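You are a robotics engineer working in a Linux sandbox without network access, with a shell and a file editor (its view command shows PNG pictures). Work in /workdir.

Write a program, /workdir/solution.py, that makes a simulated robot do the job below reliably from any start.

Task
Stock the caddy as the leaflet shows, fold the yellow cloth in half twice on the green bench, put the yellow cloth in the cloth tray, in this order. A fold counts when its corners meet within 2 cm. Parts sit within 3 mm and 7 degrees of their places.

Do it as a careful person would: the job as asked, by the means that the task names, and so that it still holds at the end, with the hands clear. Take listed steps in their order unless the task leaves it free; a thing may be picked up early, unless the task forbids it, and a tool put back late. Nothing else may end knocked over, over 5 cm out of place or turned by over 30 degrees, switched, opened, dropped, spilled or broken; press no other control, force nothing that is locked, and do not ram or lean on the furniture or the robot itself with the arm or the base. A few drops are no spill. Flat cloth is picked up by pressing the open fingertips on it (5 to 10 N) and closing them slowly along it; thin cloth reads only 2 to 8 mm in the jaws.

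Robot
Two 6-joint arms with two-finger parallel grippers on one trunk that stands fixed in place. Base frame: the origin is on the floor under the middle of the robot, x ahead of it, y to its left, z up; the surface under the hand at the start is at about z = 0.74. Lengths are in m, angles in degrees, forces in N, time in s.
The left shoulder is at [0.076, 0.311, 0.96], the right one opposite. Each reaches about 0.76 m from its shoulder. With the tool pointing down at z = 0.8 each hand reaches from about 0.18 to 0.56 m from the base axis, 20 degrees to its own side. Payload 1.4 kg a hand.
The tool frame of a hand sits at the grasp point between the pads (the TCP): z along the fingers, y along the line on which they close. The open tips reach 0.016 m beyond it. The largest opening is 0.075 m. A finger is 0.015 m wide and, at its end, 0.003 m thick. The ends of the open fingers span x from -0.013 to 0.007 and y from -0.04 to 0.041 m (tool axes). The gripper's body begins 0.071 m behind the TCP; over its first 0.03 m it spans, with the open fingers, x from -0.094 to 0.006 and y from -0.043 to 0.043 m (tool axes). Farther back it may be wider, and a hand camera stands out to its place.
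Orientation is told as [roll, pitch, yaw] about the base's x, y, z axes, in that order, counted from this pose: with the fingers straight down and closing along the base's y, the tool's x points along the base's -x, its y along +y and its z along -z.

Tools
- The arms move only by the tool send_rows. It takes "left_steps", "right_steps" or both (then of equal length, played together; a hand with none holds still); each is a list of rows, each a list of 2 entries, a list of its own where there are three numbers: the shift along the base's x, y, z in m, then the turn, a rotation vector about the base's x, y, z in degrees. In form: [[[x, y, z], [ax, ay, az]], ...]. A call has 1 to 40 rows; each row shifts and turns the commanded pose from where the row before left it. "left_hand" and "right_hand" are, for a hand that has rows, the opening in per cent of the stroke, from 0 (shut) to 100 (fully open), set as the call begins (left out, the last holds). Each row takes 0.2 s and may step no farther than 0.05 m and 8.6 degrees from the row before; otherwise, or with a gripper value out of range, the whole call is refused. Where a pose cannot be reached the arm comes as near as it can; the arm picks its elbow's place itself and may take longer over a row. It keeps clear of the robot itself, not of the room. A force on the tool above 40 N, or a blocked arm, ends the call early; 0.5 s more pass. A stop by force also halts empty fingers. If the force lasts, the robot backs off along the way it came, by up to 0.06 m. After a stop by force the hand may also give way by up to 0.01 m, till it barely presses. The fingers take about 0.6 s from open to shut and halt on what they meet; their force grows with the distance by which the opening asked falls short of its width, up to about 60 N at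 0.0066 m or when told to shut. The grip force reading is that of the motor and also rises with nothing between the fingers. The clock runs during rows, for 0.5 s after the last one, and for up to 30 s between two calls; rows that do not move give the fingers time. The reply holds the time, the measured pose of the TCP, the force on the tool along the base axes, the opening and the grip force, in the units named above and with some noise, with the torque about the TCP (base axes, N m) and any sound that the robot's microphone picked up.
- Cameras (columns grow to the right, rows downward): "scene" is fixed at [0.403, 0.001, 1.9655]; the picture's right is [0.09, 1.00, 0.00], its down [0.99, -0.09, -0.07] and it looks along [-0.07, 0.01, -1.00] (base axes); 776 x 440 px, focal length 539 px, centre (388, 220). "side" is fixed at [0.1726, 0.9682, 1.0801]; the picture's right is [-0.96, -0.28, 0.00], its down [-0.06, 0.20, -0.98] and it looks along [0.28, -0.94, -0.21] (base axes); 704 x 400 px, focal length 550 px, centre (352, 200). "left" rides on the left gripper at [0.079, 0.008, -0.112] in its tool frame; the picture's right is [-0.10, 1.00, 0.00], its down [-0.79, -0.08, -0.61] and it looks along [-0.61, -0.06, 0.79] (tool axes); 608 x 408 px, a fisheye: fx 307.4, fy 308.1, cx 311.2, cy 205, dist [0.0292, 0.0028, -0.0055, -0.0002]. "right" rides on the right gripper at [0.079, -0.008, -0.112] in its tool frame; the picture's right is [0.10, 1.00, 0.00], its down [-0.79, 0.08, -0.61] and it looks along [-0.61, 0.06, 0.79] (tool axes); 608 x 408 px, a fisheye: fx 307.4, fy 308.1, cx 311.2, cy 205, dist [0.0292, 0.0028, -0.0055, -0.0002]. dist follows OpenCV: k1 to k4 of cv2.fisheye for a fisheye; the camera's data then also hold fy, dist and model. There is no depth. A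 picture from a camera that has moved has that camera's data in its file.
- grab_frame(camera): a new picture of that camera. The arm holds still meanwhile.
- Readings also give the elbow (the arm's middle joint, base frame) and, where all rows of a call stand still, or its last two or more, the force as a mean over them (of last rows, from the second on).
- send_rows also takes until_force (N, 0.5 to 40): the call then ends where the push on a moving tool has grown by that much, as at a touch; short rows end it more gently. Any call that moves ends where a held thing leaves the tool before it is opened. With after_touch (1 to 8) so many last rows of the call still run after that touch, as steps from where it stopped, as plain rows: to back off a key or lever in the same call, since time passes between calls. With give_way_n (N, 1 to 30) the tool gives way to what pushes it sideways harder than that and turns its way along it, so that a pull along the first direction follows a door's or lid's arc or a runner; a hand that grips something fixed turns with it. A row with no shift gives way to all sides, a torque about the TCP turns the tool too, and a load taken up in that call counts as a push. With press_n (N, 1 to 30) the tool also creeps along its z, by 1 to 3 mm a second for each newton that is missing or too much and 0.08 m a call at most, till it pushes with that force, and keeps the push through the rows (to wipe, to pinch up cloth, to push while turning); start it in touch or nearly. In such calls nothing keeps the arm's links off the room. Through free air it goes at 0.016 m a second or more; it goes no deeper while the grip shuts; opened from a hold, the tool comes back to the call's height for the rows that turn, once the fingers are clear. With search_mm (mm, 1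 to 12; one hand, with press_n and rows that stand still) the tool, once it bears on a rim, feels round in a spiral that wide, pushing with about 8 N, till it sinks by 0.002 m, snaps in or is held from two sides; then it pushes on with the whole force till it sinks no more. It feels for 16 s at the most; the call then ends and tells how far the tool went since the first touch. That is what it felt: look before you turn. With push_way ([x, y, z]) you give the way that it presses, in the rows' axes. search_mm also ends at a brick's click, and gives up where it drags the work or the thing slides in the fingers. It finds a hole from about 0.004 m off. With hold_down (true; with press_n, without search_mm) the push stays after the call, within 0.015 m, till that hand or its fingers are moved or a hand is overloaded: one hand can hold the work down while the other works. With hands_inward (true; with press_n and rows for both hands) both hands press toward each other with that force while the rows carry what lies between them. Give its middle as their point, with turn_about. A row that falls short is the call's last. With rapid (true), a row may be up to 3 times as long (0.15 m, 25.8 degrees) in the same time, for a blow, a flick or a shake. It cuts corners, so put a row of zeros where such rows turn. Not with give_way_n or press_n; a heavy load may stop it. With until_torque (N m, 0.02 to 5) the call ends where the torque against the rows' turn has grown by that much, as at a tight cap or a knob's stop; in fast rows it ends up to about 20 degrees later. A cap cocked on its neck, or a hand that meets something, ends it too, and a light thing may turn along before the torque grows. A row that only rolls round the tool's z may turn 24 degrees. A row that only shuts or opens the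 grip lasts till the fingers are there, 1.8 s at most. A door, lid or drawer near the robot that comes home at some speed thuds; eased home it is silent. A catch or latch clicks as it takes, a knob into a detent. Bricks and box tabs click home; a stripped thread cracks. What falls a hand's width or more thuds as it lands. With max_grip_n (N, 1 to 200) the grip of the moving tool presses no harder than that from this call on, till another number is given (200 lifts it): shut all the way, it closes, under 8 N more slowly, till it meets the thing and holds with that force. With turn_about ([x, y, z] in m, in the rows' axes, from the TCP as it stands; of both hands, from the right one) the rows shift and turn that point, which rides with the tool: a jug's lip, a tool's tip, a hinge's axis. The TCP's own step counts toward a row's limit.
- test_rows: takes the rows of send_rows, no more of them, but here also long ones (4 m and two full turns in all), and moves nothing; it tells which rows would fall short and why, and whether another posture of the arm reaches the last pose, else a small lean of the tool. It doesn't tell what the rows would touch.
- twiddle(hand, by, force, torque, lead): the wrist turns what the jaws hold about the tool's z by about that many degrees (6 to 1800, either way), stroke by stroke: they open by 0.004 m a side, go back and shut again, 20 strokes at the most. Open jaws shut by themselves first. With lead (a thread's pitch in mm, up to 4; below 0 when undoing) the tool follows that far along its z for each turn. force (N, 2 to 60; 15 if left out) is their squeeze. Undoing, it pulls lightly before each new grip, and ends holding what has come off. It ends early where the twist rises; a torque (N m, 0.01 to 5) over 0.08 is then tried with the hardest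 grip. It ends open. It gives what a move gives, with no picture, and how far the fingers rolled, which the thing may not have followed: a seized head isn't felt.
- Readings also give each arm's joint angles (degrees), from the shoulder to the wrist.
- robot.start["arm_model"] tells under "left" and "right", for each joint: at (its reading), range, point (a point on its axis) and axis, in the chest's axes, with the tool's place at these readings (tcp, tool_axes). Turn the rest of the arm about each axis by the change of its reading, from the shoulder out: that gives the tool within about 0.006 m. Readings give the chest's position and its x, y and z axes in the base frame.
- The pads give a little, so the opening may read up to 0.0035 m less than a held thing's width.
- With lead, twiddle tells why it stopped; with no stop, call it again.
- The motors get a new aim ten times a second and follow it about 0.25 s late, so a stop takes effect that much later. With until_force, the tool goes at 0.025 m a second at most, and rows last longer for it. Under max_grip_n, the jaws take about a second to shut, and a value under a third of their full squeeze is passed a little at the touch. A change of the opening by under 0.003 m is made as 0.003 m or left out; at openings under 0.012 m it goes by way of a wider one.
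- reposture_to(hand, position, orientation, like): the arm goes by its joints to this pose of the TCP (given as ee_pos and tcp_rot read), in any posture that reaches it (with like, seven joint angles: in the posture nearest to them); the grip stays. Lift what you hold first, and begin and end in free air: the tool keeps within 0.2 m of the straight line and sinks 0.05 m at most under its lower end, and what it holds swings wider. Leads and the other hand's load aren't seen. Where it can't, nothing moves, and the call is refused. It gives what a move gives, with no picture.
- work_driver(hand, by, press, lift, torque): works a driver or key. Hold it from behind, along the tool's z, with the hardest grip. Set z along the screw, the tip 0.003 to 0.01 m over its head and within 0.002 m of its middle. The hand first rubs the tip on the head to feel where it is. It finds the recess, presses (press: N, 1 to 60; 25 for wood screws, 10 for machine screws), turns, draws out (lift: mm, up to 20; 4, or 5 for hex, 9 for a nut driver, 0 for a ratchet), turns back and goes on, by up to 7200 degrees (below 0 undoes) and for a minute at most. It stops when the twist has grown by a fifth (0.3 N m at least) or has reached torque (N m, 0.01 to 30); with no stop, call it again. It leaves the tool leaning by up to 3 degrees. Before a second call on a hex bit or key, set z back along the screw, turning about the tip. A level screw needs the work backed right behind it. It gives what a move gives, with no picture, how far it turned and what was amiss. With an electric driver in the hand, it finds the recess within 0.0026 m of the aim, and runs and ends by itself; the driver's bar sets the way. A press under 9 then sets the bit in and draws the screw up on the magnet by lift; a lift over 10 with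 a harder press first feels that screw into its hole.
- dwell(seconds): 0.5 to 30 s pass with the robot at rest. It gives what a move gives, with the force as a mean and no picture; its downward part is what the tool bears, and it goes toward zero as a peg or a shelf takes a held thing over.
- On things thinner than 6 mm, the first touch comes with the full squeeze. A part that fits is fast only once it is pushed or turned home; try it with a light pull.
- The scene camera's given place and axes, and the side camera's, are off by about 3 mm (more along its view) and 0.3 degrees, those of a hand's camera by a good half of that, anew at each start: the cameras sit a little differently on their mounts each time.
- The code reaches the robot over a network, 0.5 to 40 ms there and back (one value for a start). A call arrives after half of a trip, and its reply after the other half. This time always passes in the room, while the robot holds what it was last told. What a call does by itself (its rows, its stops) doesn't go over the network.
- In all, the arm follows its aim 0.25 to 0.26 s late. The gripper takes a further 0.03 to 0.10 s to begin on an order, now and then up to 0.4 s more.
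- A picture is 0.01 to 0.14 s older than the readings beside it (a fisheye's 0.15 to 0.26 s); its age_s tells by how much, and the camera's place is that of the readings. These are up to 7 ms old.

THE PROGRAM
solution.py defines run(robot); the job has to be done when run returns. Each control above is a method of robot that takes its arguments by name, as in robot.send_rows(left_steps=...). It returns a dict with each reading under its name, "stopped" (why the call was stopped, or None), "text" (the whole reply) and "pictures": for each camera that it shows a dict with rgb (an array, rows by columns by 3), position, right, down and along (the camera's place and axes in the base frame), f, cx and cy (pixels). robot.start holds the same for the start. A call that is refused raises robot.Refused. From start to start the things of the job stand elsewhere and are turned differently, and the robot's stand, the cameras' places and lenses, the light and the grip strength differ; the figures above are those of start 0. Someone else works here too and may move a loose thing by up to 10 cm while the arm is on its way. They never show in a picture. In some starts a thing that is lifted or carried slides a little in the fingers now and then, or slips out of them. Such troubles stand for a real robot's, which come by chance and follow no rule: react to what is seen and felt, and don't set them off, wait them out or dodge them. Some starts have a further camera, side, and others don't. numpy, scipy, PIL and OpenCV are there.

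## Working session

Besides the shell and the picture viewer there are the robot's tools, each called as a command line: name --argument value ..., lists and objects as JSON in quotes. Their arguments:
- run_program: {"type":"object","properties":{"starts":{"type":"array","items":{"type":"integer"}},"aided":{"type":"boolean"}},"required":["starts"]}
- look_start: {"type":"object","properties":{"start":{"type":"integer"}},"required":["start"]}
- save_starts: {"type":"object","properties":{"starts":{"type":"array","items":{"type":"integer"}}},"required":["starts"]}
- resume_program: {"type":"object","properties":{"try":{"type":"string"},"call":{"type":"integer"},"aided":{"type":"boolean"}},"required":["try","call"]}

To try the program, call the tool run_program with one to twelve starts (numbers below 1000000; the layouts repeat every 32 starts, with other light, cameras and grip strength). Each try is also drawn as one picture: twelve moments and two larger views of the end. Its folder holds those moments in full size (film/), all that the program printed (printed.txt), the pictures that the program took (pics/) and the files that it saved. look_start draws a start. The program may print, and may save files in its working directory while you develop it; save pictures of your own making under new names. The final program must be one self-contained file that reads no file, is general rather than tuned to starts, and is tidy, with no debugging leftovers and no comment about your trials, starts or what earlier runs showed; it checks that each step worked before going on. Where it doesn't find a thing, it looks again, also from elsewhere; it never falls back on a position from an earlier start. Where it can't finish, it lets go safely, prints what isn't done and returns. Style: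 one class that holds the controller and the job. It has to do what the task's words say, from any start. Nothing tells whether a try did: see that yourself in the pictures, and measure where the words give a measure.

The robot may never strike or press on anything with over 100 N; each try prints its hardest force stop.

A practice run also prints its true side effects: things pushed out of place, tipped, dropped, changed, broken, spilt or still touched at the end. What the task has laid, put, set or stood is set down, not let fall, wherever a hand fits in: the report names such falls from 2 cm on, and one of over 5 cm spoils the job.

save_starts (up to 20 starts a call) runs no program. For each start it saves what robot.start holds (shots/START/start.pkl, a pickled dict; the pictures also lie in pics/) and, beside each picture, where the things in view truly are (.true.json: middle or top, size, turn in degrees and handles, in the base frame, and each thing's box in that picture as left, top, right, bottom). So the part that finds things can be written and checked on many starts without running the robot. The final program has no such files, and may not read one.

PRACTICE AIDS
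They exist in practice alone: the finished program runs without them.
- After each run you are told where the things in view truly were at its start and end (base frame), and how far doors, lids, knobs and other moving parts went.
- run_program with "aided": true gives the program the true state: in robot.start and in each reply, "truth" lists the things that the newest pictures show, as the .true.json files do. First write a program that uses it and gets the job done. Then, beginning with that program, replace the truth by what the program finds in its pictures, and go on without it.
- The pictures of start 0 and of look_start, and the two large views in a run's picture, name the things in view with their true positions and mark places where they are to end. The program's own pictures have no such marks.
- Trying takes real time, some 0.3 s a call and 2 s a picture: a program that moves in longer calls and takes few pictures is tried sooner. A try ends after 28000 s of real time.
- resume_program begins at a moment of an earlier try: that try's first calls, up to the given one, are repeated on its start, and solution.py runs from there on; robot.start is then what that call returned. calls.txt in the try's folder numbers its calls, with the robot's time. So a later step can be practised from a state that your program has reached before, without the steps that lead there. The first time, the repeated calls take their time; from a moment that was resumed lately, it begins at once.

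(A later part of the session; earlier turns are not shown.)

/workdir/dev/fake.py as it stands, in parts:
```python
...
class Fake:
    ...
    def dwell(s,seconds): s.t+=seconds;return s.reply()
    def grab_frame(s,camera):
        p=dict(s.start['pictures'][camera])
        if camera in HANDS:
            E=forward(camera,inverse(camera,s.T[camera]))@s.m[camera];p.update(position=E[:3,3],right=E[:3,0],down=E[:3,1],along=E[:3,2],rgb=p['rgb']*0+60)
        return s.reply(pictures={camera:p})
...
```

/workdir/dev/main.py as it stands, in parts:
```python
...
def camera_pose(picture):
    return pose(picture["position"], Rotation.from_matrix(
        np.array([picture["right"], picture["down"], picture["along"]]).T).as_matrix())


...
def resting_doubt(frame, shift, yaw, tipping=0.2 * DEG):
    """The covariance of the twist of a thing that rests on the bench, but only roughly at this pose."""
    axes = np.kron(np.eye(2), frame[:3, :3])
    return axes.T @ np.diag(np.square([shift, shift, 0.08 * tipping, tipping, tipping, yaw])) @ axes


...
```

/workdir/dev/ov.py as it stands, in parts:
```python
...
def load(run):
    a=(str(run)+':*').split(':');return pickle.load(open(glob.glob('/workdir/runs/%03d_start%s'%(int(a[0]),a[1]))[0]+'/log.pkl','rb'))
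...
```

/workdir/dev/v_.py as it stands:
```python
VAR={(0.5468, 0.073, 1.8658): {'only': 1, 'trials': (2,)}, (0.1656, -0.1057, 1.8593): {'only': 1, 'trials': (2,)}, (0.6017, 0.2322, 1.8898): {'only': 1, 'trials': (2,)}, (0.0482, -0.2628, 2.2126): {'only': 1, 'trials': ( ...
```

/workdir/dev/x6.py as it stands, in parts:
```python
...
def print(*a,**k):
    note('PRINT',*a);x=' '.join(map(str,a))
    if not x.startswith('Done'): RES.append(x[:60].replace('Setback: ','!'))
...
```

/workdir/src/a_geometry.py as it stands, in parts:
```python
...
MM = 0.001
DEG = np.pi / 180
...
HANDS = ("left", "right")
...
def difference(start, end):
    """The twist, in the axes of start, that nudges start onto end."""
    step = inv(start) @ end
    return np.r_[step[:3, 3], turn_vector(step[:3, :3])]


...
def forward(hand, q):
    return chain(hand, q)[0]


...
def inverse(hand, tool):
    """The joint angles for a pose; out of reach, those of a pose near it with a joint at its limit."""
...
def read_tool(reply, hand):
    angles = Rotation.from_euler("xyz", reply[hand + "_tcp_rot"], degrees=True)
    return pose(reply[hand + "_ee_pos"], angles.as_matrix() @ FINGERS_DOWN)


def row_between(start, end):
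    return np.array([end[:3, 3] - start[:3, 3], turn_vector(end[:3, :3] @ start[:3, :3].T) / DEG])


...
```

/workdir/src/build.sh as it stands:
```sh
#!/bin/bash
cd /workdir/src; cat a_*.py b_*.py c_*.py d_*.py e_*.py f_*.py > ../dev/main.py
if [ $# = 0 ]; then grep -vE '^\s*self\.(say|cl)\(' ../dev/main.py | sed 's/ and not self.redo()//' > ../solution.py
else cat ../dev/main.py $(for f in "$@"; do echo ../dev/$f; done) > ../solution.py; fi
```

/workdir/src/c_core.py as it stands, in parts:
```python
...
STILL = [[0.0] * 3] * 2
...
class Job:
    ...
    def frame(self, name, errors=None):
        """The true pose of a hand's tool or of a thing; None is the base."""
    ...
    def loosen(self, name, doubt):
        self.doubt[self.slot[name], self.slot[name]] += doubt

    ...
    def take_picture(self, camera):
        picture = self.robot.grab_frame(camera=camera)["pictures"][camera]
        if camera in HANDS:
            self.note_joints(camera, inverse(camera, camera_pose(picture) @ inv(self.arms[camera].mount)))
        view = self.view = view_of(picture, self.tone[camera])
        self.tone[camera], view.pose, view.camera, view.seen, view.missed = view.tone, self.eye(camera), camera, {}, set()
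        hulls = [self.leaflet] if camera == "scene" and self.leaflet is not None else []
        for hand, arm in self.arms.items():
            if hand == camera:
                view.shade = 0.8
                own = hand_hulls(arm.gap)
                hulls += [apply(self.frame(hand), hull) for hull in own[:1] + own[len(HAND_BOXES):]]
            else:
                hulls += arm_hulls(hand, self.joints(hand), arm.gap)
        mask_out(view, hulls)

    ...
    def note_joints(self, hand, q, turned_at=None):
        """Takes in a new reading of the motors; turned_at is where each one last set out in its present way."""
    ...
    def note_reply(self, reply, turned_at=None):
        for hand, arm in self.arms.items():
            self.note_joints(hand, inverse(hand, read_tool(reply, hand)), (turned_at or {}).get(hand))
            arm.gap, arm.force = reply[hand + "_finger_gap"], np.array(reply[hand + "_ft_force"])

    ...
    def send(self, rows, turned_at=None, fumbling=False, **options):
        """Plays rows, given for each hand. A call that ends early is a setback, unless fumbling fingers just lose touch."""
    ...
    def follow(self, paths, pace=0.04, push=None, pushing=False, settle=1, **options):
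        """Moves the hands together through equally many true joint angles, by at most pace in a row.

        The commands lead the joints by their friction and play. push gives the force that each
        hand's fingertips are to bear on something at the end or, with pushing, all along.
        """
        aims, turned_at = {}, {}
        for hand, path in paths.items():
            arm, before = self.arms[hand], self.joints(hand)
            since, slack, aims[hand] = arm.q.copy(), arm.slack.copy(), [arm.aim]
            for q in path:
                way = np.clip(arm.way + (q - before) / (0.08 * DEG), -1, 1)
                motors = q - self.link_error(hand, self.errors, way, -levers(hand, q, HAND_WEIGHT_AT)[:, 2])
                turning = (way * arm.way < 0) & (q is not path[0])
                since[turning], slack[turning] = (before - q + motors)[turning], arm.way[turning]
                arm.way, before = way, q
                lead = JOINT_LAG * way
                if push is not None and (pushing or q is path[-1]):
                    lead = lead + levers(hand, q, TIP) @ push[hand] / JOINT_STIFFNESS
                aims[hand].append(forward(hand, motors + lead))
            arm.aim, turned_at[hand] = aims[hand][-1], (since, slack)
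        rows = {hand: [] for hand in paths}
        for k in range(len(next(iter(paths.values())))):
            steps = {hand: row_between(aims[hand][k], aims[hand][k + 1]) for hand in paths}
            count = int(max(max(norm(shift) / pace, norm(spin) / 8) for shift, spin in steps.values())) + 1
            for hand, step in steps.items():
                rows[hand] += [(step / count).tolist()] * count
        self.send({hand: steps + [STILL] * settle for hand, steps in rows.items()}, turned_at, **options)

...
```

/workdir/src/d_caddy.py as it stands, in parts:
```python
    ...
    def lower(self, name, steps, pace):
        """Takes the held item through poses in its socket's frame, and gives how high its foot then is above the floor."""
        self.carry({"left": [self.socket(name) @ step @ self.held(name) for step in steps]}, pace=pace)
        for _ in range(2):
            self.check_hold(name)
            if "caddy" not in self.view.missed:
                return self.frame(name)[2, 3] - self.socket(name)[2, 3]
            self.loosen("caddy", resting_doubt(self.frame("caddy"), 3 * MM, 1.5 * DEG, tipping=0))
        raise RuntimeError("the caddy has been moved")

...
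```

```bash
cd /workdir/dev; cat jd.py; cat > sway2.py <<'E'
from jd import *
import re,pickle
np.set_printoptions(precision=1)
R=[]
for d in sorted(glob.glob('/workdir/runs/%03d_*'%int(sys.argv[1]))):
    txt=open(d+'/log.txt').read();L={int(m[1]):m[2] for m in re.finditer(r'\[(\d+) \d+\] look left \S+ (.*)',txt)}
    log=pickle.load(open(d+'/log.pkl','rb'));n=0;last=None
    st=log[0][2];mount=inv(read_tool(st,'left'))@camera_pose(st['pictures']['left'])
    for k,kw,r in log[1:]:
        if k=='state': continue
        n+=1
        if k=='grab_frame' and kw['camera']=='left' and last is not None and n in L:
            t=camera_pose(r['pictures']['left'])@inv(mount);e=difference(last,t)
            sur=[float(x) for x in re.findall(r'/(\d+\.\d)(?:;|$)',L[n])]
            R.append((norm(e[:3])*1000,norm(e[3:])/DEG,max(sur,default=0),'cad!' in L[n],int(d.split('start')[1]),n,r['pictures']['left'].get('age_s',0)*100));last=t
        elif 'left_ee_pos' in r: last=read_tool(r,'left')
R=np.array(R)
ed=(0,.15,.3,.5,1,2,4,100)
for lo,hi in zip(ed,ed[1:]):
    s=(R[:,0]>=lo)&(R[:,0]<hi)
    if s.any(): print(lo,hi,s.sum(),'sur %.1f'%R[s,2].mean(),'miss',int(R[s,3].sum()))
print(R[R[:,3]>0])
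E
python sway2.py 41
```

```text
# dataset of moves: commanded joint trajectory, joint readings
from ov import *
np.set_printoptions(precision=2,suppress=True,linewidth=200)
def moves(d,h='left'):
    log=pickle.load(open(d+'/log.pkl','rb'));n=0;aim=None;out=[];par={};t=0
    for k,kw,r in log:
        if k=='state': par=kw['parents'];fr=kw['frames'];continue
        if k=='start': continue
        n+=1
        if k=='reposture_to' and kw['hand']==h:
            aim=pose(kw['position'],Rotation.from_euler('xyz',kw['orientation'],degrees=True).as_matrix()@FINGERS_DOWN);qr=inverse(h,read_tool(r,h));out.append(None)
        if k=='send_rows' and h+'_steps' in kw and aim is not None:
            qs=[inverse(h,aim)]
            for dd,w in kw[h+'_steps']: aim=pose(aim[:3,3]+dd,turn(np.array(w)*DEG)@aim[:3,:3]);qs.append(inverse(h,aim))
            q=inverse(h,read_tool(r,h));key=[x for x in r if x.startswith(h) and 'joint' in x][0]
            out.append(dict(n=n,qs=np.array(qs)/DEG,q0=qr/DEG,q=q/DEG,F=r[h+'_ft_force'],raw=np.array(r[key]),held=[a for a,b in par.items() if b=='left'],t=r['time'],t0=t,stopped=r['stopped'],z=read_tool(r,h)[2,3],gap=r[h+'_finger_gap']));qr=q
        if 'time' in r: t=r['time']
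    return out
if __name__=='__main__':
    D={}
    for d in sorted(glob.glob('/workdir/runs/03[89]_*')): D[d.split('/')[-1]]=moves(d)
    pickle.dump(D,open('jd.pkl','wb'))
    M=[m for m in D['039_start7'] if m]
    for m in M[5:100:12]: print(m['n'],m['q'],m['raw'],len(m['qs']),'%.2f'%(m['t']-m['t0']))
0 0.15 13 sur 1.7 miss 0
0.15 0.3 135 sur 1.9 miss 2
0.3 0.5 384 sur 2.0 miss 5
0.5 1 600 sur 2.0 miss 16
1 2 66 sur 2.0 miss 4
2 4 9 sur 3.5 miss 3
4 100 2 sur 3.4 miss 1
[[  0.7   0.1   3.2   1.   10.  144.   23.8]
 [  0.6   0.1   1.5   1.   10.  191.   23. ]
 [  2.5   0.3   2.2   1.   10.  210.   21.7]
 [  0.6   0.1   4.1   1.   10.  220.   23. ]
 [  0.6   0.    1.8   1.   19.   15.   24.6]
 [  0.8   0.1   2.9   1.   19.   17.   22.1]
 [  1.5   0.2   3.4   1.   19.   23.   21.7]
 [  3.7   0.6   2.5   1.   19.   24.   23. ]
 [  1.4   0.2   1.5   1.   19.   50.   22.3]
 [  2.7   0.6   2.9   1.   19.   51.   24.6]
 [  0.6   0.1   4.1   1.   19.   53.   23.9]
 [  0.3   0.    3.2   1.   19.   57.   21.4]
 [  0.9   0.1   1.4   1.   19.   67.   22.7]
 [  0.5   0.1   2.1   1.   19.   77.   21.5]
 [  0.2   0.1   3.8   1.   19.   80.   23.2]
 [  0.5   0.1   3.3   1.   19.  153.   23.7]
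 [  0.9   0.    2.1   1.   19.  159.   23.1]
 [  0.9   0.1   2.7   1.   19.  161.   23.3]
 [  0.5   0.    3.2   1.   19.  217.   24.1]
 [ 15.    1.9   4.    1.   19.  218.   23.4]
 [  0.7   0.1   3.1   1.   19.  225.   24.3]
 [  0.3   0.1   3.    1.   19.  234.   24.3]
 [  0.7   0.1   3.1   1.   19.  251.   23. ]
 [  1.1   0.1   3.4   1.   19.  276.   21.4]
 [  0.4   0.1   3.    1.    5.    8.   17.4]
 [  0.7   0.1   3.8   1.    5.   17.   17.4]
 [  0.8   0.1   3.7   1.    5.   19.   18. ]
 [  0.3   0.1   1.8   1.    5.   21.   15.8]
 [  1.    0.1   4.    1.    5.  123.   17.7]
 [  1.    0.1   4.9   1.    5.  131.   18.5]
 [  1.1   0.1   2.5   1.    8.   11.   19.6]]
```

```bash
cd /workdir/src; cp c_core.py ../dev/c_core_41.txt; cp d_caddy.py ../dev/d_caddy_41.txt; cp e_cloth.py ../dev/e_cloth_41.txt
python - <<'E'
import re
s=open('c_core.py').read()
old=s[s.index("        rows = {hand: [] for hand in paths}\n"):s.index("        self.send({hand: steps + [STILL] * settle")]
new='''        sweeps = np.max([abs(np.diff([inverse(hand, aim) for aim in aims[hand]], axis=0))[:, :4].max(1) for hand in paths], 0)
        rows = {hand: [] for hand in paths}
        for k, sweep in enumerate(sweeps):
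            steps = {hand: row_between(aims[hand][k], aims[hand][k + 1]) for hand in paths}
            joint_pace = min(5 * DEG + sweeps[k + 1:].sum() / 3, 10 * DEG)
            count = int(max(max(norm(shift) / pace, norm(spin) / 8, sweep / joint_pace) for shift, spin in steps.values())) + 1
            for hand, step in steps.items():
                rows[hand] += [(step / count).tolist()] * count
'''
s=s.replace(old,new)
s=s.replace('''        """Moves the hands together through equally many true joint angles, by at most pace in a row.
''','''        """Moves the hands together through equally many true joint angles, by at most pace in a row, and eases them to rest.
''')
old=s[s.index("        picture = self.robot.grab_frame"):s.index("        view = self.view = view_of")]
new='''        """Takes a picture. One from a hand is older than its readings, so it is taken anew while the arm still sways."""
        for _ in range(4):
            picture = self.robot.grab_frame(camera=camera)["pictures"][camera]
            if camera not in HANDS:
                break
            before, tool = forward(camera, self.arms[camera].q), camera_pose(picture) @ inv(self.arms[camera].mount)
            self.note_joints(camera, inverse(camera, tool))
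            if norm((tool - before)[:3, 3]) < 1.5 * MM:
                break
            self.note_reply(self.robot.dwell(seconds=0.5))
'''
s=s.replace(old,new)
open('c_core.py','w').write(s)
s=open('d_caddy.py').read()
s=s.replace('''            self.loosen("caddy", resting_doubt(self.frame("caddy"), 3 * MM, 1.5 * DEG, tipping=0))
''','''            self.note_reply(self.robot.dwell(seconds=0.5))
            self.loosen("caddy", resting_doubt(self.frame("caddy"), 3 * MM, 1.5 * DEG, tipping=0))
''')
open('d_caddy.py','w').write(s)
E
grep -n "dwell" ../dev/fake.py; cat ../dev/fake.py | head -80; cat ../dev/var.py
```

```text
24:    def dwell(s,seconds): s.t+=seconds;return s.reply()
# dry run with a fake robot: catches slips of the pen only
import sys,geo,numpy as np
exec(open('../solution.py').read())
class Fake:
    class Refused(Exception): pass
    def __init__(s,i):
        s.start=geo.load(i);s.T={h:read_tool(s.start,h) for h in HANDS};s.g=dict.fromkeys(HANDS,.075);s.t=0
        s.m={h:inv(s.T[h])@camera_pose(s.start['pictures'][h]) for h in HANDS};s.truth=[dict(v,name=k) for k,v in geo.truth(i).items()]
    def reply(s,**k):
        r=dict(stopped=None,text='',time=s.t,truth=s.truth,**k)
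        for h in HANDS:
            T=forward(h,inverse(h,s.T[h]));r[h+'_ee_pos']=T[:3,3];r[h+'_tcp_rot']=Rotation.from_matrix(T[:3,:3]@FINGERS_DOWN).as_euler('xyz',degrees=True);r[h+'_finger_gap']=s.g[h];r[h+'_ft_force']=[0,0,0];r[h+'_grip_force']=0
        return r
    def send_rows(s,**k):
        assert set(k)<={'left_steps','right_steps','left_hand','right_hand','max_grip_n','until_force','press_n','search_mm','push_way'},k
        assert len({len(k[h+'_steps']) for h in HANDS if h+'_steps' in k})==1
        for h in HANDS:
            for d,w in k.get(h+'_steps',[]):
                assert norm(d)<=.05 and norm(w)<=8.6,(d,w)
                s.T[h]=pose(s.T[h][:3,3]+d,turn(np.array(w)*DEG)@s.T[h][:3,:3])
            if h+'_hand' in k: assert 0<=k[h+'_hand']<=100;s.g[h]=max(getattr(s,'least',.004),k[h+'_hand']*.00075)
        s.t+=.5+.2*len(k.get('left_steps') or k['right_steps']);return s.reply()
    def reposture_to(s,hand,position,orientation): s.T[hand]=pose(position,Rotation.from_euler('xyz',orientation,degrees=True).as_matrix()@FINGERS_DOWN);return s.reply()
    def dwell(s,seconds): s.t+=seconds;return s.reply()
    def grab_frame(s,camera):
        p=dict(s.start['pictures'][camera])
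        if camera in HANDS:
            E=forward(camera,inverse(camera,s.T[camera]))@s.m[camera];p.update(position=E[:3,3],right=E[:3,0],down=E[:3,1],along=E[:3,2],rgb=p['rgb']*0+60)
        return s.reply(pictures={camera:p})
if __name__=='__main__':
    if 'Dbg' in globals():
        def sv(s):
            s.look_from_above();a,b=((.148,.148),(.148,.072),(.072,.072))[s.folds]
            f=pose((.44,-.03,TABLE),rot_z(s.cloth_yaw)) if s.ground==TABLE else pose(s.frame('tray')[:3,3],rot_z(s.cloth_yaw))
            if s.folds==2 and s.ground==TABLE and hasattr(s,'slid'): f=pose(s.slid[:3,3],rot_z(s.cloth_yaw))
            s.place_cloth(apply(f,[(-a,-b,0),(a,-b,0),(a,b,0),(-a,b,0)]),.01);return s.corners()
        Dbg.survey_cloth=sv
        def sl(s,p):
            Job.slide_cloth(s,p)
            if s.folds==2: s.slid=p.end
        Dbg.slide_cloth=sl
        room_map=lambda *a:(lambda p:(np.array([.395,.605])-abs(p[...,:2]-(.63,0))).min(-1))
        def lk(s,c):
            if c=='scene' and not s.things: return Job.look(s,c)
            if c=='scene' or s.view is None: s.take_picture(c)
            s.view.seen={n:Bag(quality=.8,edges=.8) for n in s.things}
            if c=='left':
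                for n in s.children("left"): s.loosen(n,s.sliding_doubt(n,MM,DEG));s.things[n].quality=.8
            return set(s.things)
        Dbg.look=lk;Dbg.sight_cloth=lambda s:set()
        def fd(s,n,*a,**k):
            t=s.robot.r.truth;t=[x for x in t if x['name']==TN[n]][0];m=t.get('centre',t.get('top'))
            if n in('caddy','tray') and Job.find(s,n): return True
            s.enter(n,None,pose((m[0],m[1],TABLE),rot_z(t.get('yaw',0)*DEG)),np.eye(6)*1e-6);return True
        Dbg.find=fd
        _pk=Dbg.pick
        def pk(s,n,g): s.robot.r.least=s.width(n,g);return _pk(s,n,g)
        Dbg.pick=pk
        _lg=Dbg.let_go
        def lg(s,*a): s.robot.r.least=.004;return _lg(s,*a)
        Dbg.let_go=lg
        if 0: Dbg.obstacles=lambda s,*a:apply(s.frame('tray'),TRAY.points) if 'tray' in s.things else np.zeros((1,3))
    import os;os.chdir('/tmp');r=Fake(int(sys.argv[1]));run(r);print('sim time',r.t)
import sys,geo,numpy as np
V=eval(sys.argv[1]);out={}
for i,v in V.items(): out[tuple(float(x) for x in geo.load(i)['pictures']['scene']['position'])]=v
open('v_.py','w').write('VAR='+repr(out)+'\n')
```

```bash
cd /workdir/runs; grep -n "look left\|PRINT\|TRIAL\|<<" 041_start19/log.txt | sed -n 8,60p | cut -c1-170
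```

```text
19:[19 34] << pick ('air blower',) True gap 33.8
21:[21 41] look left 2.4s cad 0.51/0.47/2.4; air 0.69/0.66/2.8
23:[23 43] look left 1.6s cad! 0.25/0.14/3.4; air 0.70/0.67/1.6
25:[24 43] look left 1.7s cad! 0.23/0.16/2.5; air 0.68/0.66/0.7
27:[24 43] << insert ('air blower',) FAILED the caddy has been moved
28:PRINT Setback: the caddy has been moved.
29:[27 47] look left 1.8s cad 0.76/0.72/0.9; air 0.71/0.68/0.8
30:[27 47] << regain ('air blower',) None gap 33.7
31:[29 52] look left 2.1s air 0.75/0.58/0.8
32:[31 54] look left 1.5s air 0.76/0.61/0.7
33:[33 55] look left 1.4s air 0.73/0.60/0.6
34:[35 56] look left 1.3s air 0.75/0.62/0.6
35:[37 59] << let_go ('air blower',) None gap 50.7
36:[37 59] << set_down ('air blower',) None gap 50.7
37:[37 59] << insert ('air blower',) None gap 50.7
39:[40 62] look left 1.5s air 0.90/0.83/3.4
40:[42 63] look left 1.7s air 0.90/0.74/1.5
41:[44 65] look left 1.5s air 0.84/0.64/0.7
42:[46 68] look left 1.5s air 0.68/0.49/1.1
43:[48 69] look left 1.8s air 0.67/0.51/0.7
44:[48 69] << pick ('air blower',) True gap 34.3
46:[50 75] look left 2.0s cad! 0.36/0.35/1.3; air 0.70/0.65/1.5
48:[51 75] look left 2.0s cad! 0.39/0.38/2.9; air 0.68/0.64/0.7
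50:[53 79] look left 1.8s cad! 0.35/0.30/4.1; air 0.66/0.60/0.8; fin! 0.34/0.19/2.6
52:[55 83] look left 2.2s cad 0.72/0.70/1.8; tis 0.89/0.84/1.3; air 0.66/0.60/1.1; fin 0.82/0.81/1.2
53:[55 83] << search_for ('caddy',) None gap 33.3
54:[57 86] look left 1.5s cad! 0.34/0.28/3.2; air 0.68/0.64/1.0
55:[59 87] look left 1.7s cad 0.50/0.48/4.5; air 0.62/0.56/1.7
57:[61 88] look left 1.9s cad 0.64/0.61/4.2; air 0.72/0.65/1.6
59:[63 93] look left 2.7s cad 0.64/0.61/1.8; air 0.67/0.61/1.9
61:[65 95] look left 2.2s cad 0.71/0.68/2.0; air 0.70/0.66/1.1
63:[65 95] TRIAL air 0 2 lean 12 dir 135 biasdir -60 reach 0.67 ttilt 7 n 8
64:[67 97] look left 2.0s cad! 0.25/0.19/1.4; air 0.67/0.64/1.2
66:[68 97] look left 2.3s cad 0.68/0.64/0.7; air 0.69/0.63/0.9
68:[70 99] look left 1.6s cad 0.66/0.63/1.0; air 0.71/0.68/0.7
70:[72 104] look left 2.4s cad 0.64/0.61/1.7; air 0.69/0.58/1.6
72:[72 104] TRIAL air 1 0 lean 12 dir 135 biasdir 0 reach 0.67 ttilt 4 n 0
73:[74 106] look left 2.0s cad 0.63/0.59/0.9; air 0.71/0.61/1.3
75:[76 110] << let_go ('air blower',) None gap 50.3
76:[77 110] look left 2.0s cad! 0.81/0.32/2.1; air 0.91/0.91/1.9
77:[77 110] << insert ('air blower',) None gap 50.3
79:[80 116] look left 2.2s cad! 0.30/0.20/1.6; tis! 0.21/0.08/2.0; dro! 0.21/0.03/1.2; fin! 0.28/0.10/3.8; swa! 0.22/0.04/3.8
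83:[82 122] << search_for ('tissue pack',) None gap 35.4
84:[82 122] << pick ('tissue pack',) False gap 35.4
86:[85 132] look left 2.0s cad 0.63/0.61/2.9; tis 0.83/0.83/2.2; dro 0.85/0.75/3.1; fin 0.82/0.81/1.4; swa 0.86/0.84/2.1
87:[87 134] look left 2.2s cad 0.67/0.64/1.4; tis 0.93/0.84/1.8; dro 0.82/0.74/1.4; fin 0.81/0.80/1.0; swa 0.87/0.82/0.9
88:[89 135] look left 1.6s cad 0.73/0.71/1.2; tis 0.92/0.84/1.3; dro 0.79/0.70/1.6; fin 0.74/0.53/0.3; swa 0.85/0.81/1.2
89:[91 137] look left 1.5s cad 0.68/0.55/1.6; tis 0.93/0.86/0.9; dro 0.78/0.69/0.5; fin 0.80/0.80/1.3; swa 0.85/0.77/0.7
90:[93 139] look left 1.8s cad 0.69/0.64/1.8; tis 0.91/0.85/0.6; dro 0.81/0.72/0.5; fin 0.83/0.83/1.0; swa 0.86/0.84/0.5
91:[93 139] << pick ('tissue pack',) True gap 18.4
92:[95 144] look left 1.5s tis 0.93/0.83/0.8; dro 0.83/0.80/2.2; fin 0.80/0.79/1.4
93:[97 145] look left 1.8s tis 0.94/0.75/0.7; dro 0.83/0.82/1.4; fin 0.79/0.79/0.8
94:[99 147] look left 1.9s tis 0.94/0.81/0.3; dro 0.81/0.81/0.9; fin 0.81/0.80/0.7
```

```bash
cd /workdir/dev; echo "VAR={}" > v_.py; cd ../src; ./build.sh dbg.py x6.py x8.py v_.py; cd ../dev; time python fake.py 29 | tail -5
```

```text
SOCK tis 275 z-10 t0 dro 240 z-10 t0 air 304 z-10 t0 fin 310 z-10 t0 swa 162 z-10 t0 ins 249 z-10 t0 TYDYAYFYSYIY FOLD2 408 LAUNCH 408 TRAY 408 t383
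real	0m8.689s
user	0m9.417s
sys	0m0.119s
```

run_program --starts '[192,193,196,198,201,203,204,206,207,208,211,210]' --aided true

```text
start 192: the program ran to its end; ended at 493 s after 317 calls; force stops 0; side effects: none; picture: runs/042_start192/film.png
truly, at the start (base frame, m): caddy middle [0.508, 0.238, 0.757], turned 108.0 degrees; blue tissue pack middle [0.32, 0.267, 0.775], turned -176.0 degrees; red air blower middle [0.333, 0.189, 0.797], turned 102.0 degrees; dropper bottle middle [0.339, 0.366, 0.787], turned -124.0 degrees; purple inspection torch middle [0.305, 0.123, 0.775], turned 41.0 degrees; swab tube middle [0.27, 0.195, 0.779], turned -106.0 degrees; finger cot jar middle [0.382, 0.081, 0.77], turned 83.0 degrees; yellow cloth middle [0.419, -0.131, 0.742], its own corners [[0.257, 0.001, 0.741], [0.287, -0.293, 0.741], [0.579, -0.248, 0.741], [0.553, 0.018, 0.741]], 95% lying open; green bench top [0.58, -0.1, 0.74], turned 90.0 degrees; cloth tray top [0.423, -0.43, 0.744], turned 53.0 degrees; cloth tray middle [0.423, -0.43, 0.751], turned -127.0 degrees
truly, at the end (base frame, m): caddy middle [0.508, 0.238, 0.757], turned 108.0 degrees; blue tissue pack middle [0.46, 0.285, 0.786], turned 109.0 degrees; red air blower middle [0.5, 0.166, 0.808], turned 111.0 degrees; dropper bottle middle [0.481, 0.229, 0.798], turned -145.0 degrees; purple inspection torch middle [0.56, 0.187, 0.786], turned 80.0 degrees; swab tube middle [0.541, 0.249, 0.79], turned -37.0 degrees; finger cot jar middle [0.521, 0.306, 0.781], turned 170.0 degrees; yellow cloth middle [0.425, -0.441, 0.748], its own corners [[0.419, -0.34, 0.747], [0.42, -0.341, 0.749], [0.385, -0.35, 0.747], [0.415, -0.341, 0.745]], 28% lying open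; green bench top [0.58, -0.1, 0.74], turned 90.0 degrees; cloth tray top [0.423, -0.431, 0.744], turned 53.0 degrees; cloth tray middle [0.423, -0.431, 0.751], turned -127.0 degrees
SOCK ok AYDYTYIYSYFY !its corners do not meet. Not done: fold the cloth in half twice; its corners do not m FOLD2 38 LAUNCH 41 TRAY 36 t493

start 193: the program ran to its end; ended at 455 s after 288 calls; force stops 0; side effects: none; picture: runs/042_start193/film.png
truly, at the start (base frame, m): caddy middle [0.55, 0.396, 0.757], turned 105.0 degrees; blue tissue pack middle [0.383, 0.228, 0.775], turned 70.0 degrees; red air blower middle [0.351, 0.383, 0.797], turned -12.0 degrees; dropper bottle middle [0.46, 0.213, 0.787], turned -88.0 degrees; purple inspection torch middle [0.347, 0.325, 0.775], turned -138.0 degrees; swab tube middle [0.38, 0.578, 0.779], turned -74.0 degrees; finger cot jar middle [0.376, 0.459, 0.77], turned -136.0 degrees; yellow cloth middle [0.481, 0.053, 0.742], its own corners [[0.337, 0.204, 0.741], [0.331, -0.092, 0.741], [0.626, -0.083, 0.741], [0.632, 0.184, 0.741]], 95% lying open; green bench top [0.63, 0.05, 0.74], turned 90.0 degrees; cloth tray top [0.546, -0.315, 0.744], turned 95.0 degrees
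truly, at the end (base frame, m): caddy middle [0.55, 0.396, 0.757], turned 105.0 degrees; blue tissue pack middle [0.504, 0.446, 0.786], turned 105.0 degrees; red air blower middle [0.537, 0.326, 0.808], turned -58.0 degrees; dropper bottle middle [0.521, 0.389, 0.798], turned -64.0 degrees; purple inspection torch middle [0.599, 0.342, 0.786], turned -163.0 degrees; swab tube middle [0.582, 0.404, 0.79], turned -119.0 degrees; finger cot jar middle [0.567, 0.462, 0.781], turned -171.0 degrees; yellow cloth middle [0.536, -0.334, 0.749], its own corners [[0.557, -0.253, 0.747], [0.587, -0.242, 0.745], [0.558, -0.23, 0.747], [0.553, -0.235, 0.745]], 29% lying open; green bench top [0.63, 0.05, 0.74], turned 90.0 degrees; cloth tray top [0.545, -0.317, 0.744], turned 94.0 degrees
SOCK ok AYDYTYIYSYFY FOLD2 30 LAUNCH 31 TRAY 34 !it is not wholly inside. Not done: put the cloth in its tray; it is not wholly inside t455

start 196: the program ran to its end; ended at 486 s after 314 calls; force stops 0; side effects: none; picture: runs/042_start196/film.png
truly, at the start (base frame, m): caddy middle [0.514, 0.438, 0.757], turned -3.0 degrees; blue tissue pack middle [0.454, 0.251, 0.775], turned -17.0 degrees; red air blower middle [0.327, 0.332, 0.797], turned 31.0 degrees; dropper bottle middle [0.518, 0.169, 0.787], turned -161.0 degrees; purple inspection torch middle [0.428, 0.158, 0.775], turned 25.0 degrees; swab tube middle [0.255, 0.394, 0.779], turned -43.0 degrees; finger cot jar middle [0.316, 0.225, 0.77], turned -89.0 degrees; yellow cloth middle [0.423, -0.01, 0.742], its own corners [[0.243, 0.095, 0.741], [0.319, -0.191, 0.741], [0.6, -0.101, 0.741], [0.533, 0.156, 0.741]], 95% lying open; green bench top [0.58, 0.0, 0.74], turned 90.0 degrees; cloth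 tray top [0.521, -0.318, 0.744], turned 107.0 degrees; cloth tray middle [0.521, -0.318, 0.751], turned -73.0 degrees
truly, at the end (base frame, m): caddy middle [0.514, 0.438, 0.757], turned -3.0 degrees; blue tissue pack middle [0.576, 0.464, 0.786], turned -3.0 degrees; red air blower middle [0.45, 0.47, 0.808], turned 39.0 degrees; dropper bottle middle [0.516, 0.468, 0.798], turned -114.0 degrees; purple inspection torch middle [0.447, 0.407, 0.786], turned 64.0 degrees; swab tube middle [0.512, 0.404, 0.79], turned -115.0 degrees; finger cot jar middle [0.573, 0.401, 0.781], turned 9.0 degrees; yellow cloth middle [0.523, -0.319, 0.748], its own corners [[0.543, -0.217, 0.747], [0.567, -0.229, 0.749], [0.546, -0.227, 0.751], [0.537, -0.216, 0.745]], 28% lying open; green bench top [0.58, 0.0, 0.74], turned 90.0 degrees; cloth tray top [0.521, -0.318, 0.744], turned 107.0 degrees; cloth tray middle [0.521, -0.318, 0.751], turned -73.0 degrees
SOCK ok TYDYAYFYSYIY FOLD2 26 LAUNCH 26 TRAY 32 t486

start 198: the program ran to its end; ended at 462 s after 292 calls; force stops 0; side effects: none; picture: runs/042_start198/film.png
truly, at the start (base frame, m): caddy middle [0.554, 0.204, 0.757], turned 7.0 degrees; blue tissue pack middle [0.304, 0.04, 0.775], turned 92.0 degrees; red air blower middle [0.3, 0.366, 0.797], turned -23.0 degrees; dropper bottle middle [0.365, 0.204, 0.787], turned -160.0 degrees; purple inspection torch middle [0.38, 0.1, 0.775], turned 51.0 degrees; swab tube middle [0.456, 0.069, 0.779], turned -92.0 degrees; finger cot jar middle [0.293, 0.233, 0.77], turned 178.0 degrees; yellow cloth middle [0.501, -0.162, 0.742], its own corners [[0.375, 0.005, 0.741], [0.335, -0.288, 0.741], [0.629, -0.313, 0.741], [0.666, -0.049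, 0.741]], 95% lying open; green bench top [0.63, -0.15, 0.74], turned 90.0 degrees; cloth tray top [0.411, -0.487, 0.744], turned 64.0 degrees; cloth tray middle [0.411, -0.487, 0.751], turned -116.0 degrees
truly, at the end (base frame, m): caddy middle [0.554, 0.204, 0.757], turned 7.0 degrees; blue tissue pack middle [0.611, 0.242, 0.786], turned -173.0 degrees; red air blower middle [0.485, 0.226, 0.808], turned -74.0 degrees; dropper bottle middle [0.551, 0.233, 0.798], turned -132.0 degrees; purple inspection torch middle [0.495, 0.163, 0.786], turned 40.0 degrees; swab tube middle [0.559, 0.17, 0.79], turned -54.0 degrees; finger cot jar middle [0.619, 0.178, 0.781], turned -173.0 degrees; yellow cloth middle [0.401, -0.502, 0.748], its own corners [[0.371, -0.404, 0.747], [0.371, -0.404, 0.749], [0.374, -0.408, 0.75], [0.366, -0.408, 0.745]], 27% lying open; green bench top [0.63, -0.15, 0.74], turned 90.0 degrees; cloth tray top [0.411, -0.487, 0.744], turned 64.0 degrees; cloth tray middle [0.411, -0.487, 0.751], turned -116.0 degrees
SOCK ok TYDYAYFYSYIY FOLD2 9 LAUNCH 9 TRAY 9 t462

start 201: the program ran to its end; ended at 448 s after 280 calls; force stops 0; side effects: none; picture: runs/042_start201/film.png
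truly, at the start (base frame, m): caddy middle [0.565, 0.281, 0.757], turned -87.0 degrees; blue tissue pack middle [0.321, 0.377, 0.775], turned -27.0 degrees; red air blower middle [0.34, 0.242, 0.797], turned 51.0 degrees; dropper bottle middle [0.329, 0.46, 0.787], turned 68.0 degrees; purple inspection torch middle [0.445, 0.277, 0.775], turned -65.0 degrees; swab tube middle [0.269, 0.218, 0.779], turned 100.0 degrees; finger cot jar middle [0.488, 0.53, 0.77], turned -93.0 degrees; yellow cloth middle [0.46, 0.0, 0.742], its own corners [[0.313, 0.149, 0.741], [0.312, -0.147, 0.741], [0.607, -0.133, 0.741], [0.609, 0.134, 0.741]], 96% lying open; green bench top [0.63, 0.0, 0.74], turned 90.0 degrees; cloth tray top [0.376, -0.277, 0.744], turned 82.0 degrees; cloth tray middle [0.376, -0.277, 0.751], turned -98.0 degrees
truly, at the end (base frame, m): caddy middle [0.565, 0.281, 0.757], turned -87.0 degrees; blue tissue pack middle [0.597, 0.222, 0.786], turned -87.0 degrees; red air blower middle [0.591, 0.348, 0.808], turned 93.0 degrees; dropper bottle middle [0.595, 0.283, 0.798], turned 21.0 degrees; purple inspection torch middle [0.527, 0.343, 0.786], turned -62.0 degrees; swab tube middle [0.532, 0.279, 0.79], turned -177.0 degrees; finger cot jar middle [0.535, 0.221, 0.781], turned -130.0 degrees; yellow cloth middle [0.353, -0.265, 0.748], its own corners [[0.418, -0.188, 0.747], [0.419, -0.187, 0.749], [0.414, -0.189, 0.75], [0.41, -0.186, 0.745]], 26% lying open; green bench top [0.63, 0.0, 0.74], turned 90.0 degrees; cloth tray top [0.376, -0.277, 0.744], turned 82.0 degrees; cloth tray middle [0.376, -0.277, 0.751], turned -98.0 degrees
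SOCK ok TYDYAYFYSYIY FOLD2 8 LAUNCH 9 TRAY 9 !it is not wholly inside. Not done: put the cloth in its tray; it is not wholly inside t448

start 203: the program ran to its end; ended at 427 s after 260 calls; force stops 0; side effects: none; picture: runs/042_start203/film.png
truly, at the start (base frame, m): caddy middle [0.518, 0.249, 0.757], turned 16.0 degrees; blue tissue pack middle [0.299, 0.14, 0.775], turned 164.0 degrees; red air blower middle [0.365, 0.498, 0.797], turned -30.0 degrees; dropper bottle middle [0.332, 0.357, 0.787], turned -63.0 degrees; purple inspection torch middle [0.276, 0.27, 0.775], turned -53.0 degrees; swab tube middle [0.24, 0.374, 0.779], turned 165.0 degrees; finger cot jar middle [0.23, 0.152, 0.77], turned -124.0 degrees; yellow cloth middle [0.367, -0.073, 0.742], its own corners [[0.244, 0.096, 0.741], [0.198, -0.196, 0.741], [0.492, -0.227, 0.741], [0.535, 0.037, 0.741]], 95% lying open; green bench top [0.58, -0.05, 0.74], turned 90.0 degrees; cloth tray top [0.447, -0.349, 0.744], turned 97.0 degrees; cloth tray middle [0.447, -0.349, 0.751], turned -83.0 degrees
truly, at the end (base frame, m): caddy middle [0.518, 0.249, 0.757], turned 16.0 degrees; blue tissue pack middle [0.566, 0.296, 0.786], turned -164.0 degrees; red air blower middle [0.446, 0.26, 0.808], turned -62.0 degrees; dropper bottle middle [0.51, 0.279, 0.798], turned -77.0 degrees; purple inspection torch middle [0.465, 0.199, 0.786], turned -36.0 degrees; swab tube middle [0.528, 0.216, 0.79], turned 101.0 degrees; finger cot jar middle [0.585, 0.234, 0.781], turned -77.0 degrees; yellow cloth middle [0.439, -0.359, 0.748], its own corners [[0.47, -0.261, 0.747], [0.482, -0.271, 0.749], [0.481, -0.273, 0.751], [0.467, -0.261, 0.745]], 27% lying open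; green bench top [0.58, -0.05, 0.74], turned 90.0 degrees; cloth tray top [0.447, -0.349, 0.744], turned 97.0 degrees; cloth tray middle [0.447, -0.349, 0.751], turned -83.0 degrees
SOCK ok TYDYAYFYSYIY FOLD2 13 LAUNCH 13 TRAY 19 t427

start 204: the program ran to its end; ended at 456 s after 306 calls; force stops 0; side effects: none; picture: runs/042_start204/film.png
truly, at the start (base frame, m): caddy middle [0.575, 0.258, 0.757], turned 13.0 degrees; blue tissue pack middle [0.404, 0.172, 0.775], turned -147.0 degrees; red air blower middle [0.458, 0.451, 0.797], turned 10.0 degrees; dropper bottle middle [0.35, 0.249, 0.787], turned -83.0 degrees; purple inspection torch middle [0.329, 0.475, 0.775], turned 64.0 degrees; swab tube middle [0.297, 0.168, 0.779], turned -116.0 degrees; finger cot jar middle [0.294, 0.399, 0.77], turned -86.0 degrees; yellow cloth middle [0.527, -0.049, 0.742], its own corners [[0.401, 0.118, 0.741], [0.361, -0.175, 0.741], [0.655, -0.201, 0.741], [0.693, 0.064, 0.741]], 95% lying open; green bench top [0.63, -0.05, 0.74], turned 90.0 degrees; cloth tray top [0.412, -0.336, 0.744], turned 84.0 degrees; cloth tray middle [0.412, -0.336, 0.751], turned -96.0 degrees
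truly, at the end (base frame, m): caddy middle [0.575, 0.258, 0.757], turned 13.0 degrees; blue tissue pack middle [0.627, 0.3, 0.786], turned -168.0 degrees; red air blower middle [0.504, 0.273, 0.808], turned -17.0 degrees; dropper bottle middle [0.569, 0.287, 0.798], turned -60.0 degrees; purple inspection torch middle [0.519, 0.21, 0.786], turned 38.0 degrees; swab tube middle [0.581, 0.225, 0.79], turned -43.0 degrees; finger cot jar middle [0.64, 0.239, 0.781], turned 167.0 degrees; yellow cloth middle [0.405, -0.331, 0.747], its own corners [[0.464, -0.245, 0.747], [0.469, -0.253, 0.749], [0.463, -0.256, 0.751], [0.457, -0.243, 0.745]], 27% lying open; green bench top [0.63, -0.05, 0.74], turned 90.0 degrees; cloth tray top [0.413, -0.336, 0.744], turned 84.0 degrees; cloth tray middle [0.413, -0.336, 0.751], turned -96.0 degrees
SOCK ok TYDYAYFYSYIY FOLD2 8 LAUNCH 8 TRAY 16 t456

start 206: the program ran to its end; ended at 486 s after 359 calls; force stops 0; side effects: none; picture: runs/042_start206/film.png
truly, at the start (base frame, m): caddy middle [0.517, 0.257, 0.757], turned -89.0 degrees; blue tissue pack middle [0.62, 0.305, 0.775], turned -173.0 degrees; red air blower middle [0.326, 0.262, 0.797], turned -105.0 degrees; dropper bottle middle [0.591, 0.411, 0.787], turned 138.0 degrees; purple inspection torch middle [0.287, 0.13, 0.775], turned 112.0 degrees; swab tube middle [0.396, 0.433, 0.779], turned -114.0 degrees; finger cot jar middle [0.405, 0.121, 0.77], turned -171.0 degrees; yellow cloth middle [0.404, -0.094, 0.742], its own corners [[0.257, 0.055, 0.741], [0.256, -0.241, 0.741], [0.551, -0.227, 0.741], [0.553, 0.04, 0.741]], 95% lying open; green bench top [0.63, -0.05, 0.74], turned 90.0 degrees; cloth tray top [0.527, -0.392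, 0.744], turned 97.0 degrees; cloth tray middle [0.527, -0.392, 0.751], turned -83.0 degrees
truly, at the end (base frame, m): caddy middle [0.517, 0.257, 0.757], turned -89.0 degrees; blue tissue pack middle [0.549, 0.198, 0.786], turned 91.0 degrees; red air blower middle [0.545, 0.322, 0.808], turned -85.0 degrees; dropper bottle middle [0.548, 0.257, 0.798], turned 119.0 degrees; purple inspection torch middle [0.482, 0.322, 0.786], turned -176.0 degrees; swab tube middle [0.484, 0.256, 0.79], turned -143.0 degrees; finger cot jar middle [0.484, 0.197, 0.781], turned -149.0 degrees; yellow cloth middle [0.509, -0.404, 0.748], its own corners [[0.519, -0.304, 0.747], [0.518, -0.304, 0.749], [0.519, -0.307, 0.751], [0.512, -0.305, 0.745]], 26% lying open; green bench top [0.63, -0.05, 0.74], turned 90.0 degrees; cloth tray top [0.527, -0.393, 0.744], turned 97.0 degrees; cloth tray middle [0.527, -0.393, 0.751], turned -83.0 degrees
SOCK ok TYDYAYFYSYIY FOLD2 9 LAUNCH 9 TRAY 9 !it is not wholly inside. Not done: put the cloth in its tray; it is not wholly inside t486

start 207: the program ran to its end; ended at 495 s after 301 calls; force stops 0; side effects: none; picture: runs/042_start207/film.png
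truly, at the start (base frame, m): caddy middle [0.591, 0.237, 0.757], turned 64.0 degrees; blue tissue pack middle [0.431, 0.416, 0.775], turned -5.0 degrees; red air blower middle [0.294, 0.115, 0.797], turned -25.0 degrees; dropper bottle middle [0.42, 0.219, 0.787], turned -87.0 degrees; purple inspection torch middle [0.413, 0.272, 0.775], turned 45.0 degrees; swab tube middle [0.354, 0.333, 0.779], turned -34.0 degrees; finger cot jar middle [0.32, 0.231, 0.77], turned 57.0 degrees; yellow cloth middle [0.513, -0.1, 0.742], its own corners [[0.388, 0.067, 0.741], [0.346, -0.226, 0.741], [0.641, -0.252, 0.741], [0.679, 0.012, 0.741]], 95% lying open; green bench top [0.63, -0.1, 0.74], turned 90.0 degrees; cloth tray top [0.568, -0.429, 0.744], turned 128.0 degrees
truly, at the end (base frame, m): caddy middle [0.591, 0.237, 0.757], turned 64.0 degrees; blue tissue pack middle [0.591, 0.304, 0.786], turned -117.0 degrees; red air blower middle [0.536, 0.193, 0.808], turned 22.0 degrees; dropper bottle middle [0.565, 0.25, 0.798], turned -54.0 degrees; purple inspection torch middle [0.593, 0.163, 0.786], turned 49.0 degrees; swab tube middle [0.621, 0.223, 0.79], turned -49.0 degrees; finger cot jar middle [0.649, 0.276, 0.781], turned 102.0 degrees; yellow cloth middle [0.557, -0.439, 0.749], its own corners [[0.524, -0.337, 0.745], [0.531, -0.337, 0.748], [0.503, -0.361, 0.748], [0.558, -0.346, 0.747]], 28% lying open; green bench top [0.63, -0.1, 0.74], turned 90.0 degrees; cloth tray top [0.568, -0.43, 0.744], turned 128.0 degrees; cloth tray middle [0.568, -0.43, 0.751], turned -52.0 degrees
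SOCK ok TnTYDYAnAYFYSYIY FOLD2 73 LAUNCH 72 LAUNCH 72 TRAY 57 !it is not wholly inside. Not done: put the cloth in its tray; it is not wholly inside t495

start 208: the program ran to its end; ended at 482 s after 287 calls; force stops 0; side effects: none; picture: runs/042_start208/film.png
truly, at the start (base frame, m): caddy middle [0.546, 0.163, 0.757], turned -141.0 degrees; blue tissue pack middle [0.362, 0.292, 0.775], turned 40.0 degrees; red air blower middle [0.272, 0.236, 0.797], turned -149.0 degrees; dropper bottle middle [0.337, 0.102, 0.787], turned -171.0 degrees; purple inspection torch middle [0.292, 0.13, 0.775], turned -175.0 degrees; swab tube middle [0.415, 0.019, 0.779], turned 48.0 degrees; finger cot jar middle [0.44, 0.316, 0.77], turned -109.0 degrees; yellow cloth middle [0.495, -0.139, 0.742], its own corners [[0.33, -0.01, 0.741], [0.367, -0.304, 0.741], [0.658, -0.252, 0.741], [0.625, 0.013, 0.741]], 95% lying open; green bench top [0.63, -0.15, 0.74], turned 90.0 degrees; cloth tray top [0.576, -0.543, 0.744], turned 51.0 degrees
truly, at the end (base frame, m): caddy middle [0.546, 0.163, 0.757], turned -141.0 degrees; blue tissue pack middle [0.519, 0.102, 0.786], turned 39.0 degrees; red air blower middle [0.614, 0.182, 0.808], turned -80.0 degrees; dropper bottle middle [0.564, 0.14, 0.798], turned -142.0 degrees; purple inspection torch middle [0.574, 0.231, 0.786], turned -106.0 degrees; swab tube middle [0.525, 0.189, 0.79], turned 66.0 degrees; finger cot jar middle [0.479, 0.152, 0.781], turned -150.0 degrees; yellow cloth middle [0.568, -0.551, 0.748], its own corners [[0.586, -0.44, 0.745], [0.605, -0.464, 0.749], [0.601, -0.471, 0.751], [0.567, -0.445, 0.745]], 29% lying open; green bench top [0.63, -0.15, 0.74], turned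 90.0 degrees; cloth tray top [0.576, -0.543, 0.744], turned 51.0 degrees; cloth tray middle [0.576, -0.543, 0.751], turned -129.0 degrees
SOCK ok AYDYTYIYSnSYFY !its corners do not meet. Not done: fold the cloth in half twice; its corners do not m FOLD2 36 LAUNCH 37 LAUNCH 36 LAUNCH 36 TRAY 43 t482

start 211: the program ran to its end; ended at 522 s after 311 calls; force stops 0; side effects: none; picture: runs/042_start211/film.png
truly, at the start (base frame, m): caddy middle [0.698, 0.357, 0.757], turned -88.0 degrees; blue tissue pack middle [0.523, 0.41, 0.775], turned -113.0 degrees; red air blower middle [0.421, 0.367, 0.797], turned 42.0 degrees; dropper bottle middle [0.451, 0.275, 0.787], turned -1.0 degrees; purple inspection torch middle [0.411, 0.49, 0.775], turned 164.0 degrees; swab tube middle [0.499, 0.317, 0.779], turned 59.0 degrees; finger cot jar middle [0.585, 0.281, 0.77], turned 53.0 degrees; yellow cloth middle [0.593, 0.027, 0.742], its own corners [[0.424, 0.15, 0.741], [0.471, -0.142, 0.741], [0.76, -0.081, 0.741], [0.718, 0.183, 0.741]], 95% lying open; green bench top [0.73, 0.05, 0.74], turned 90.0 degrees; cloth tray top [0.532, -0.316, 0.744], turned 75.0 degrees
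truly, at the end (base frame, m): caddy middle [0.698, 0.357, 0.757], turned -88.0 degrees; blue tissue pack middle [0.73, 0.299, 0.786], turned -88.0 degrees; red air blower middle [0.725, 0.422, 0.808], turned 34.0 degrees; dropper bottle middle [0.728, 0.357, 0.798], turned -9.0 degrees; purple inspection torch middle [0.661, 0.42, 0.786], turned 146.0 degrees; swab tube middle [0.665, 0.355, 0.79], turned 61.0 degrees; finger cot jar middle [0.668, 0.295, 0.781], turned 37.0 degrees; yellow cloth middle [0.512, -0.332, 0.748], its own corners [[0.474, -0.238, 0.746], [0.468, -0.238, 0.749], [0.468, -0.242, 0.75], [0.467, -0.251, 0.745]], 27% lying open; green bench top [0.73, 0.05, 0.74], turned 90.0 degrees; cloth tray top [0.532, -0.316, 0.744], turned 75.0 degrees; cloth tray middle [0.532, -0.316, 0.751], turned -105.0 degrees
SOCK ok AYTYDYIYSYFY FOLD2 33 LAUNCH 33 TRAY 14 t522

start 210: the program ran to its end; ended at 425 s after 269 calls; force stops 0; side effects: none; picture: runs/042_start210/film.png
truly, at the start (base frame, m): caddy middle [0.566, 0.394, 0.757], turned 16.0 degrees; blue tissue pack middle [0.391, 0.325, 0.775], turned -147.0 degrees; red air blower middle [0.321, 0.402, 0.797], turned 66.0 degrees; dropper bottle middle [0.312, 0.466, 0.787], turned 5.0 degrees; purple inspection torch middle [0.487, 0.18, 0.775], turned 57.0 degrees; swab tube middle [0.433, 0.251, 0.779], turned 180.0 degrees; finger cot jar middle [0.282, 0.249, 0.77], turned 127.0 degrees; yellow cloth middle [0.512, -0.005, 0.742], its own corners [[0.352, 0.13, 0.741], [0.378, -0.165, 0.741], [0.671, -0.124, 0.741], [0.648, 0.142, 0.741]], 95% lying open; green bench top [0.63, 0.0, 0.74], turned 90.0 degrees; cloth tray top [0.452, -0.315, 0.744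], turned 106.0 degrees; cloth tray middle [0.452, -0.315, 0.751], turned -74.0 degrees
truly, at the end (base frame, m): caddy middle [0.566, 0.394, 0.757], turned 16.0 degrees; blue tissue pack middle [0.615, 0.44, 0.786], turned -164.0 degrees; red air blower middle [0.496, 0.404, 0.808], turned 42.0 degrees; dropper bottle middle [0.558, 0.423, 0.798], turned -39.0 degrees; purple inspection torch middle [0.513, 0.342, 0.786], turned 96.0 degrees; swab tube middle [0.576, 0.361, 0.79], turned -155.0 degrees; finger cot jar middle [0.632, 0.378, 0.781], turned 168.0 degrees; yellow cloth middle [0.457, -0.319, 0.748], its own corners [[0.474, -0.216, 0.747], [0.506, -0.234, 0.75], [0.491, -0.233, 0.75], [0.472, -0.215, 0.745]], 29% lying open; green bench top [0.63, 0.0, 0.74], turned 90.0 degrees; cloth tray top [0.452, -0.316, 0.744], turned 106.0 degrees; cloth tray middle [0.452, -0.316, 0.751], turned -74.0 degrees
SOCK ok TYDYAYFYSYIY FOLD2 26 LAUNCH 26 TRAY 39 t425
```

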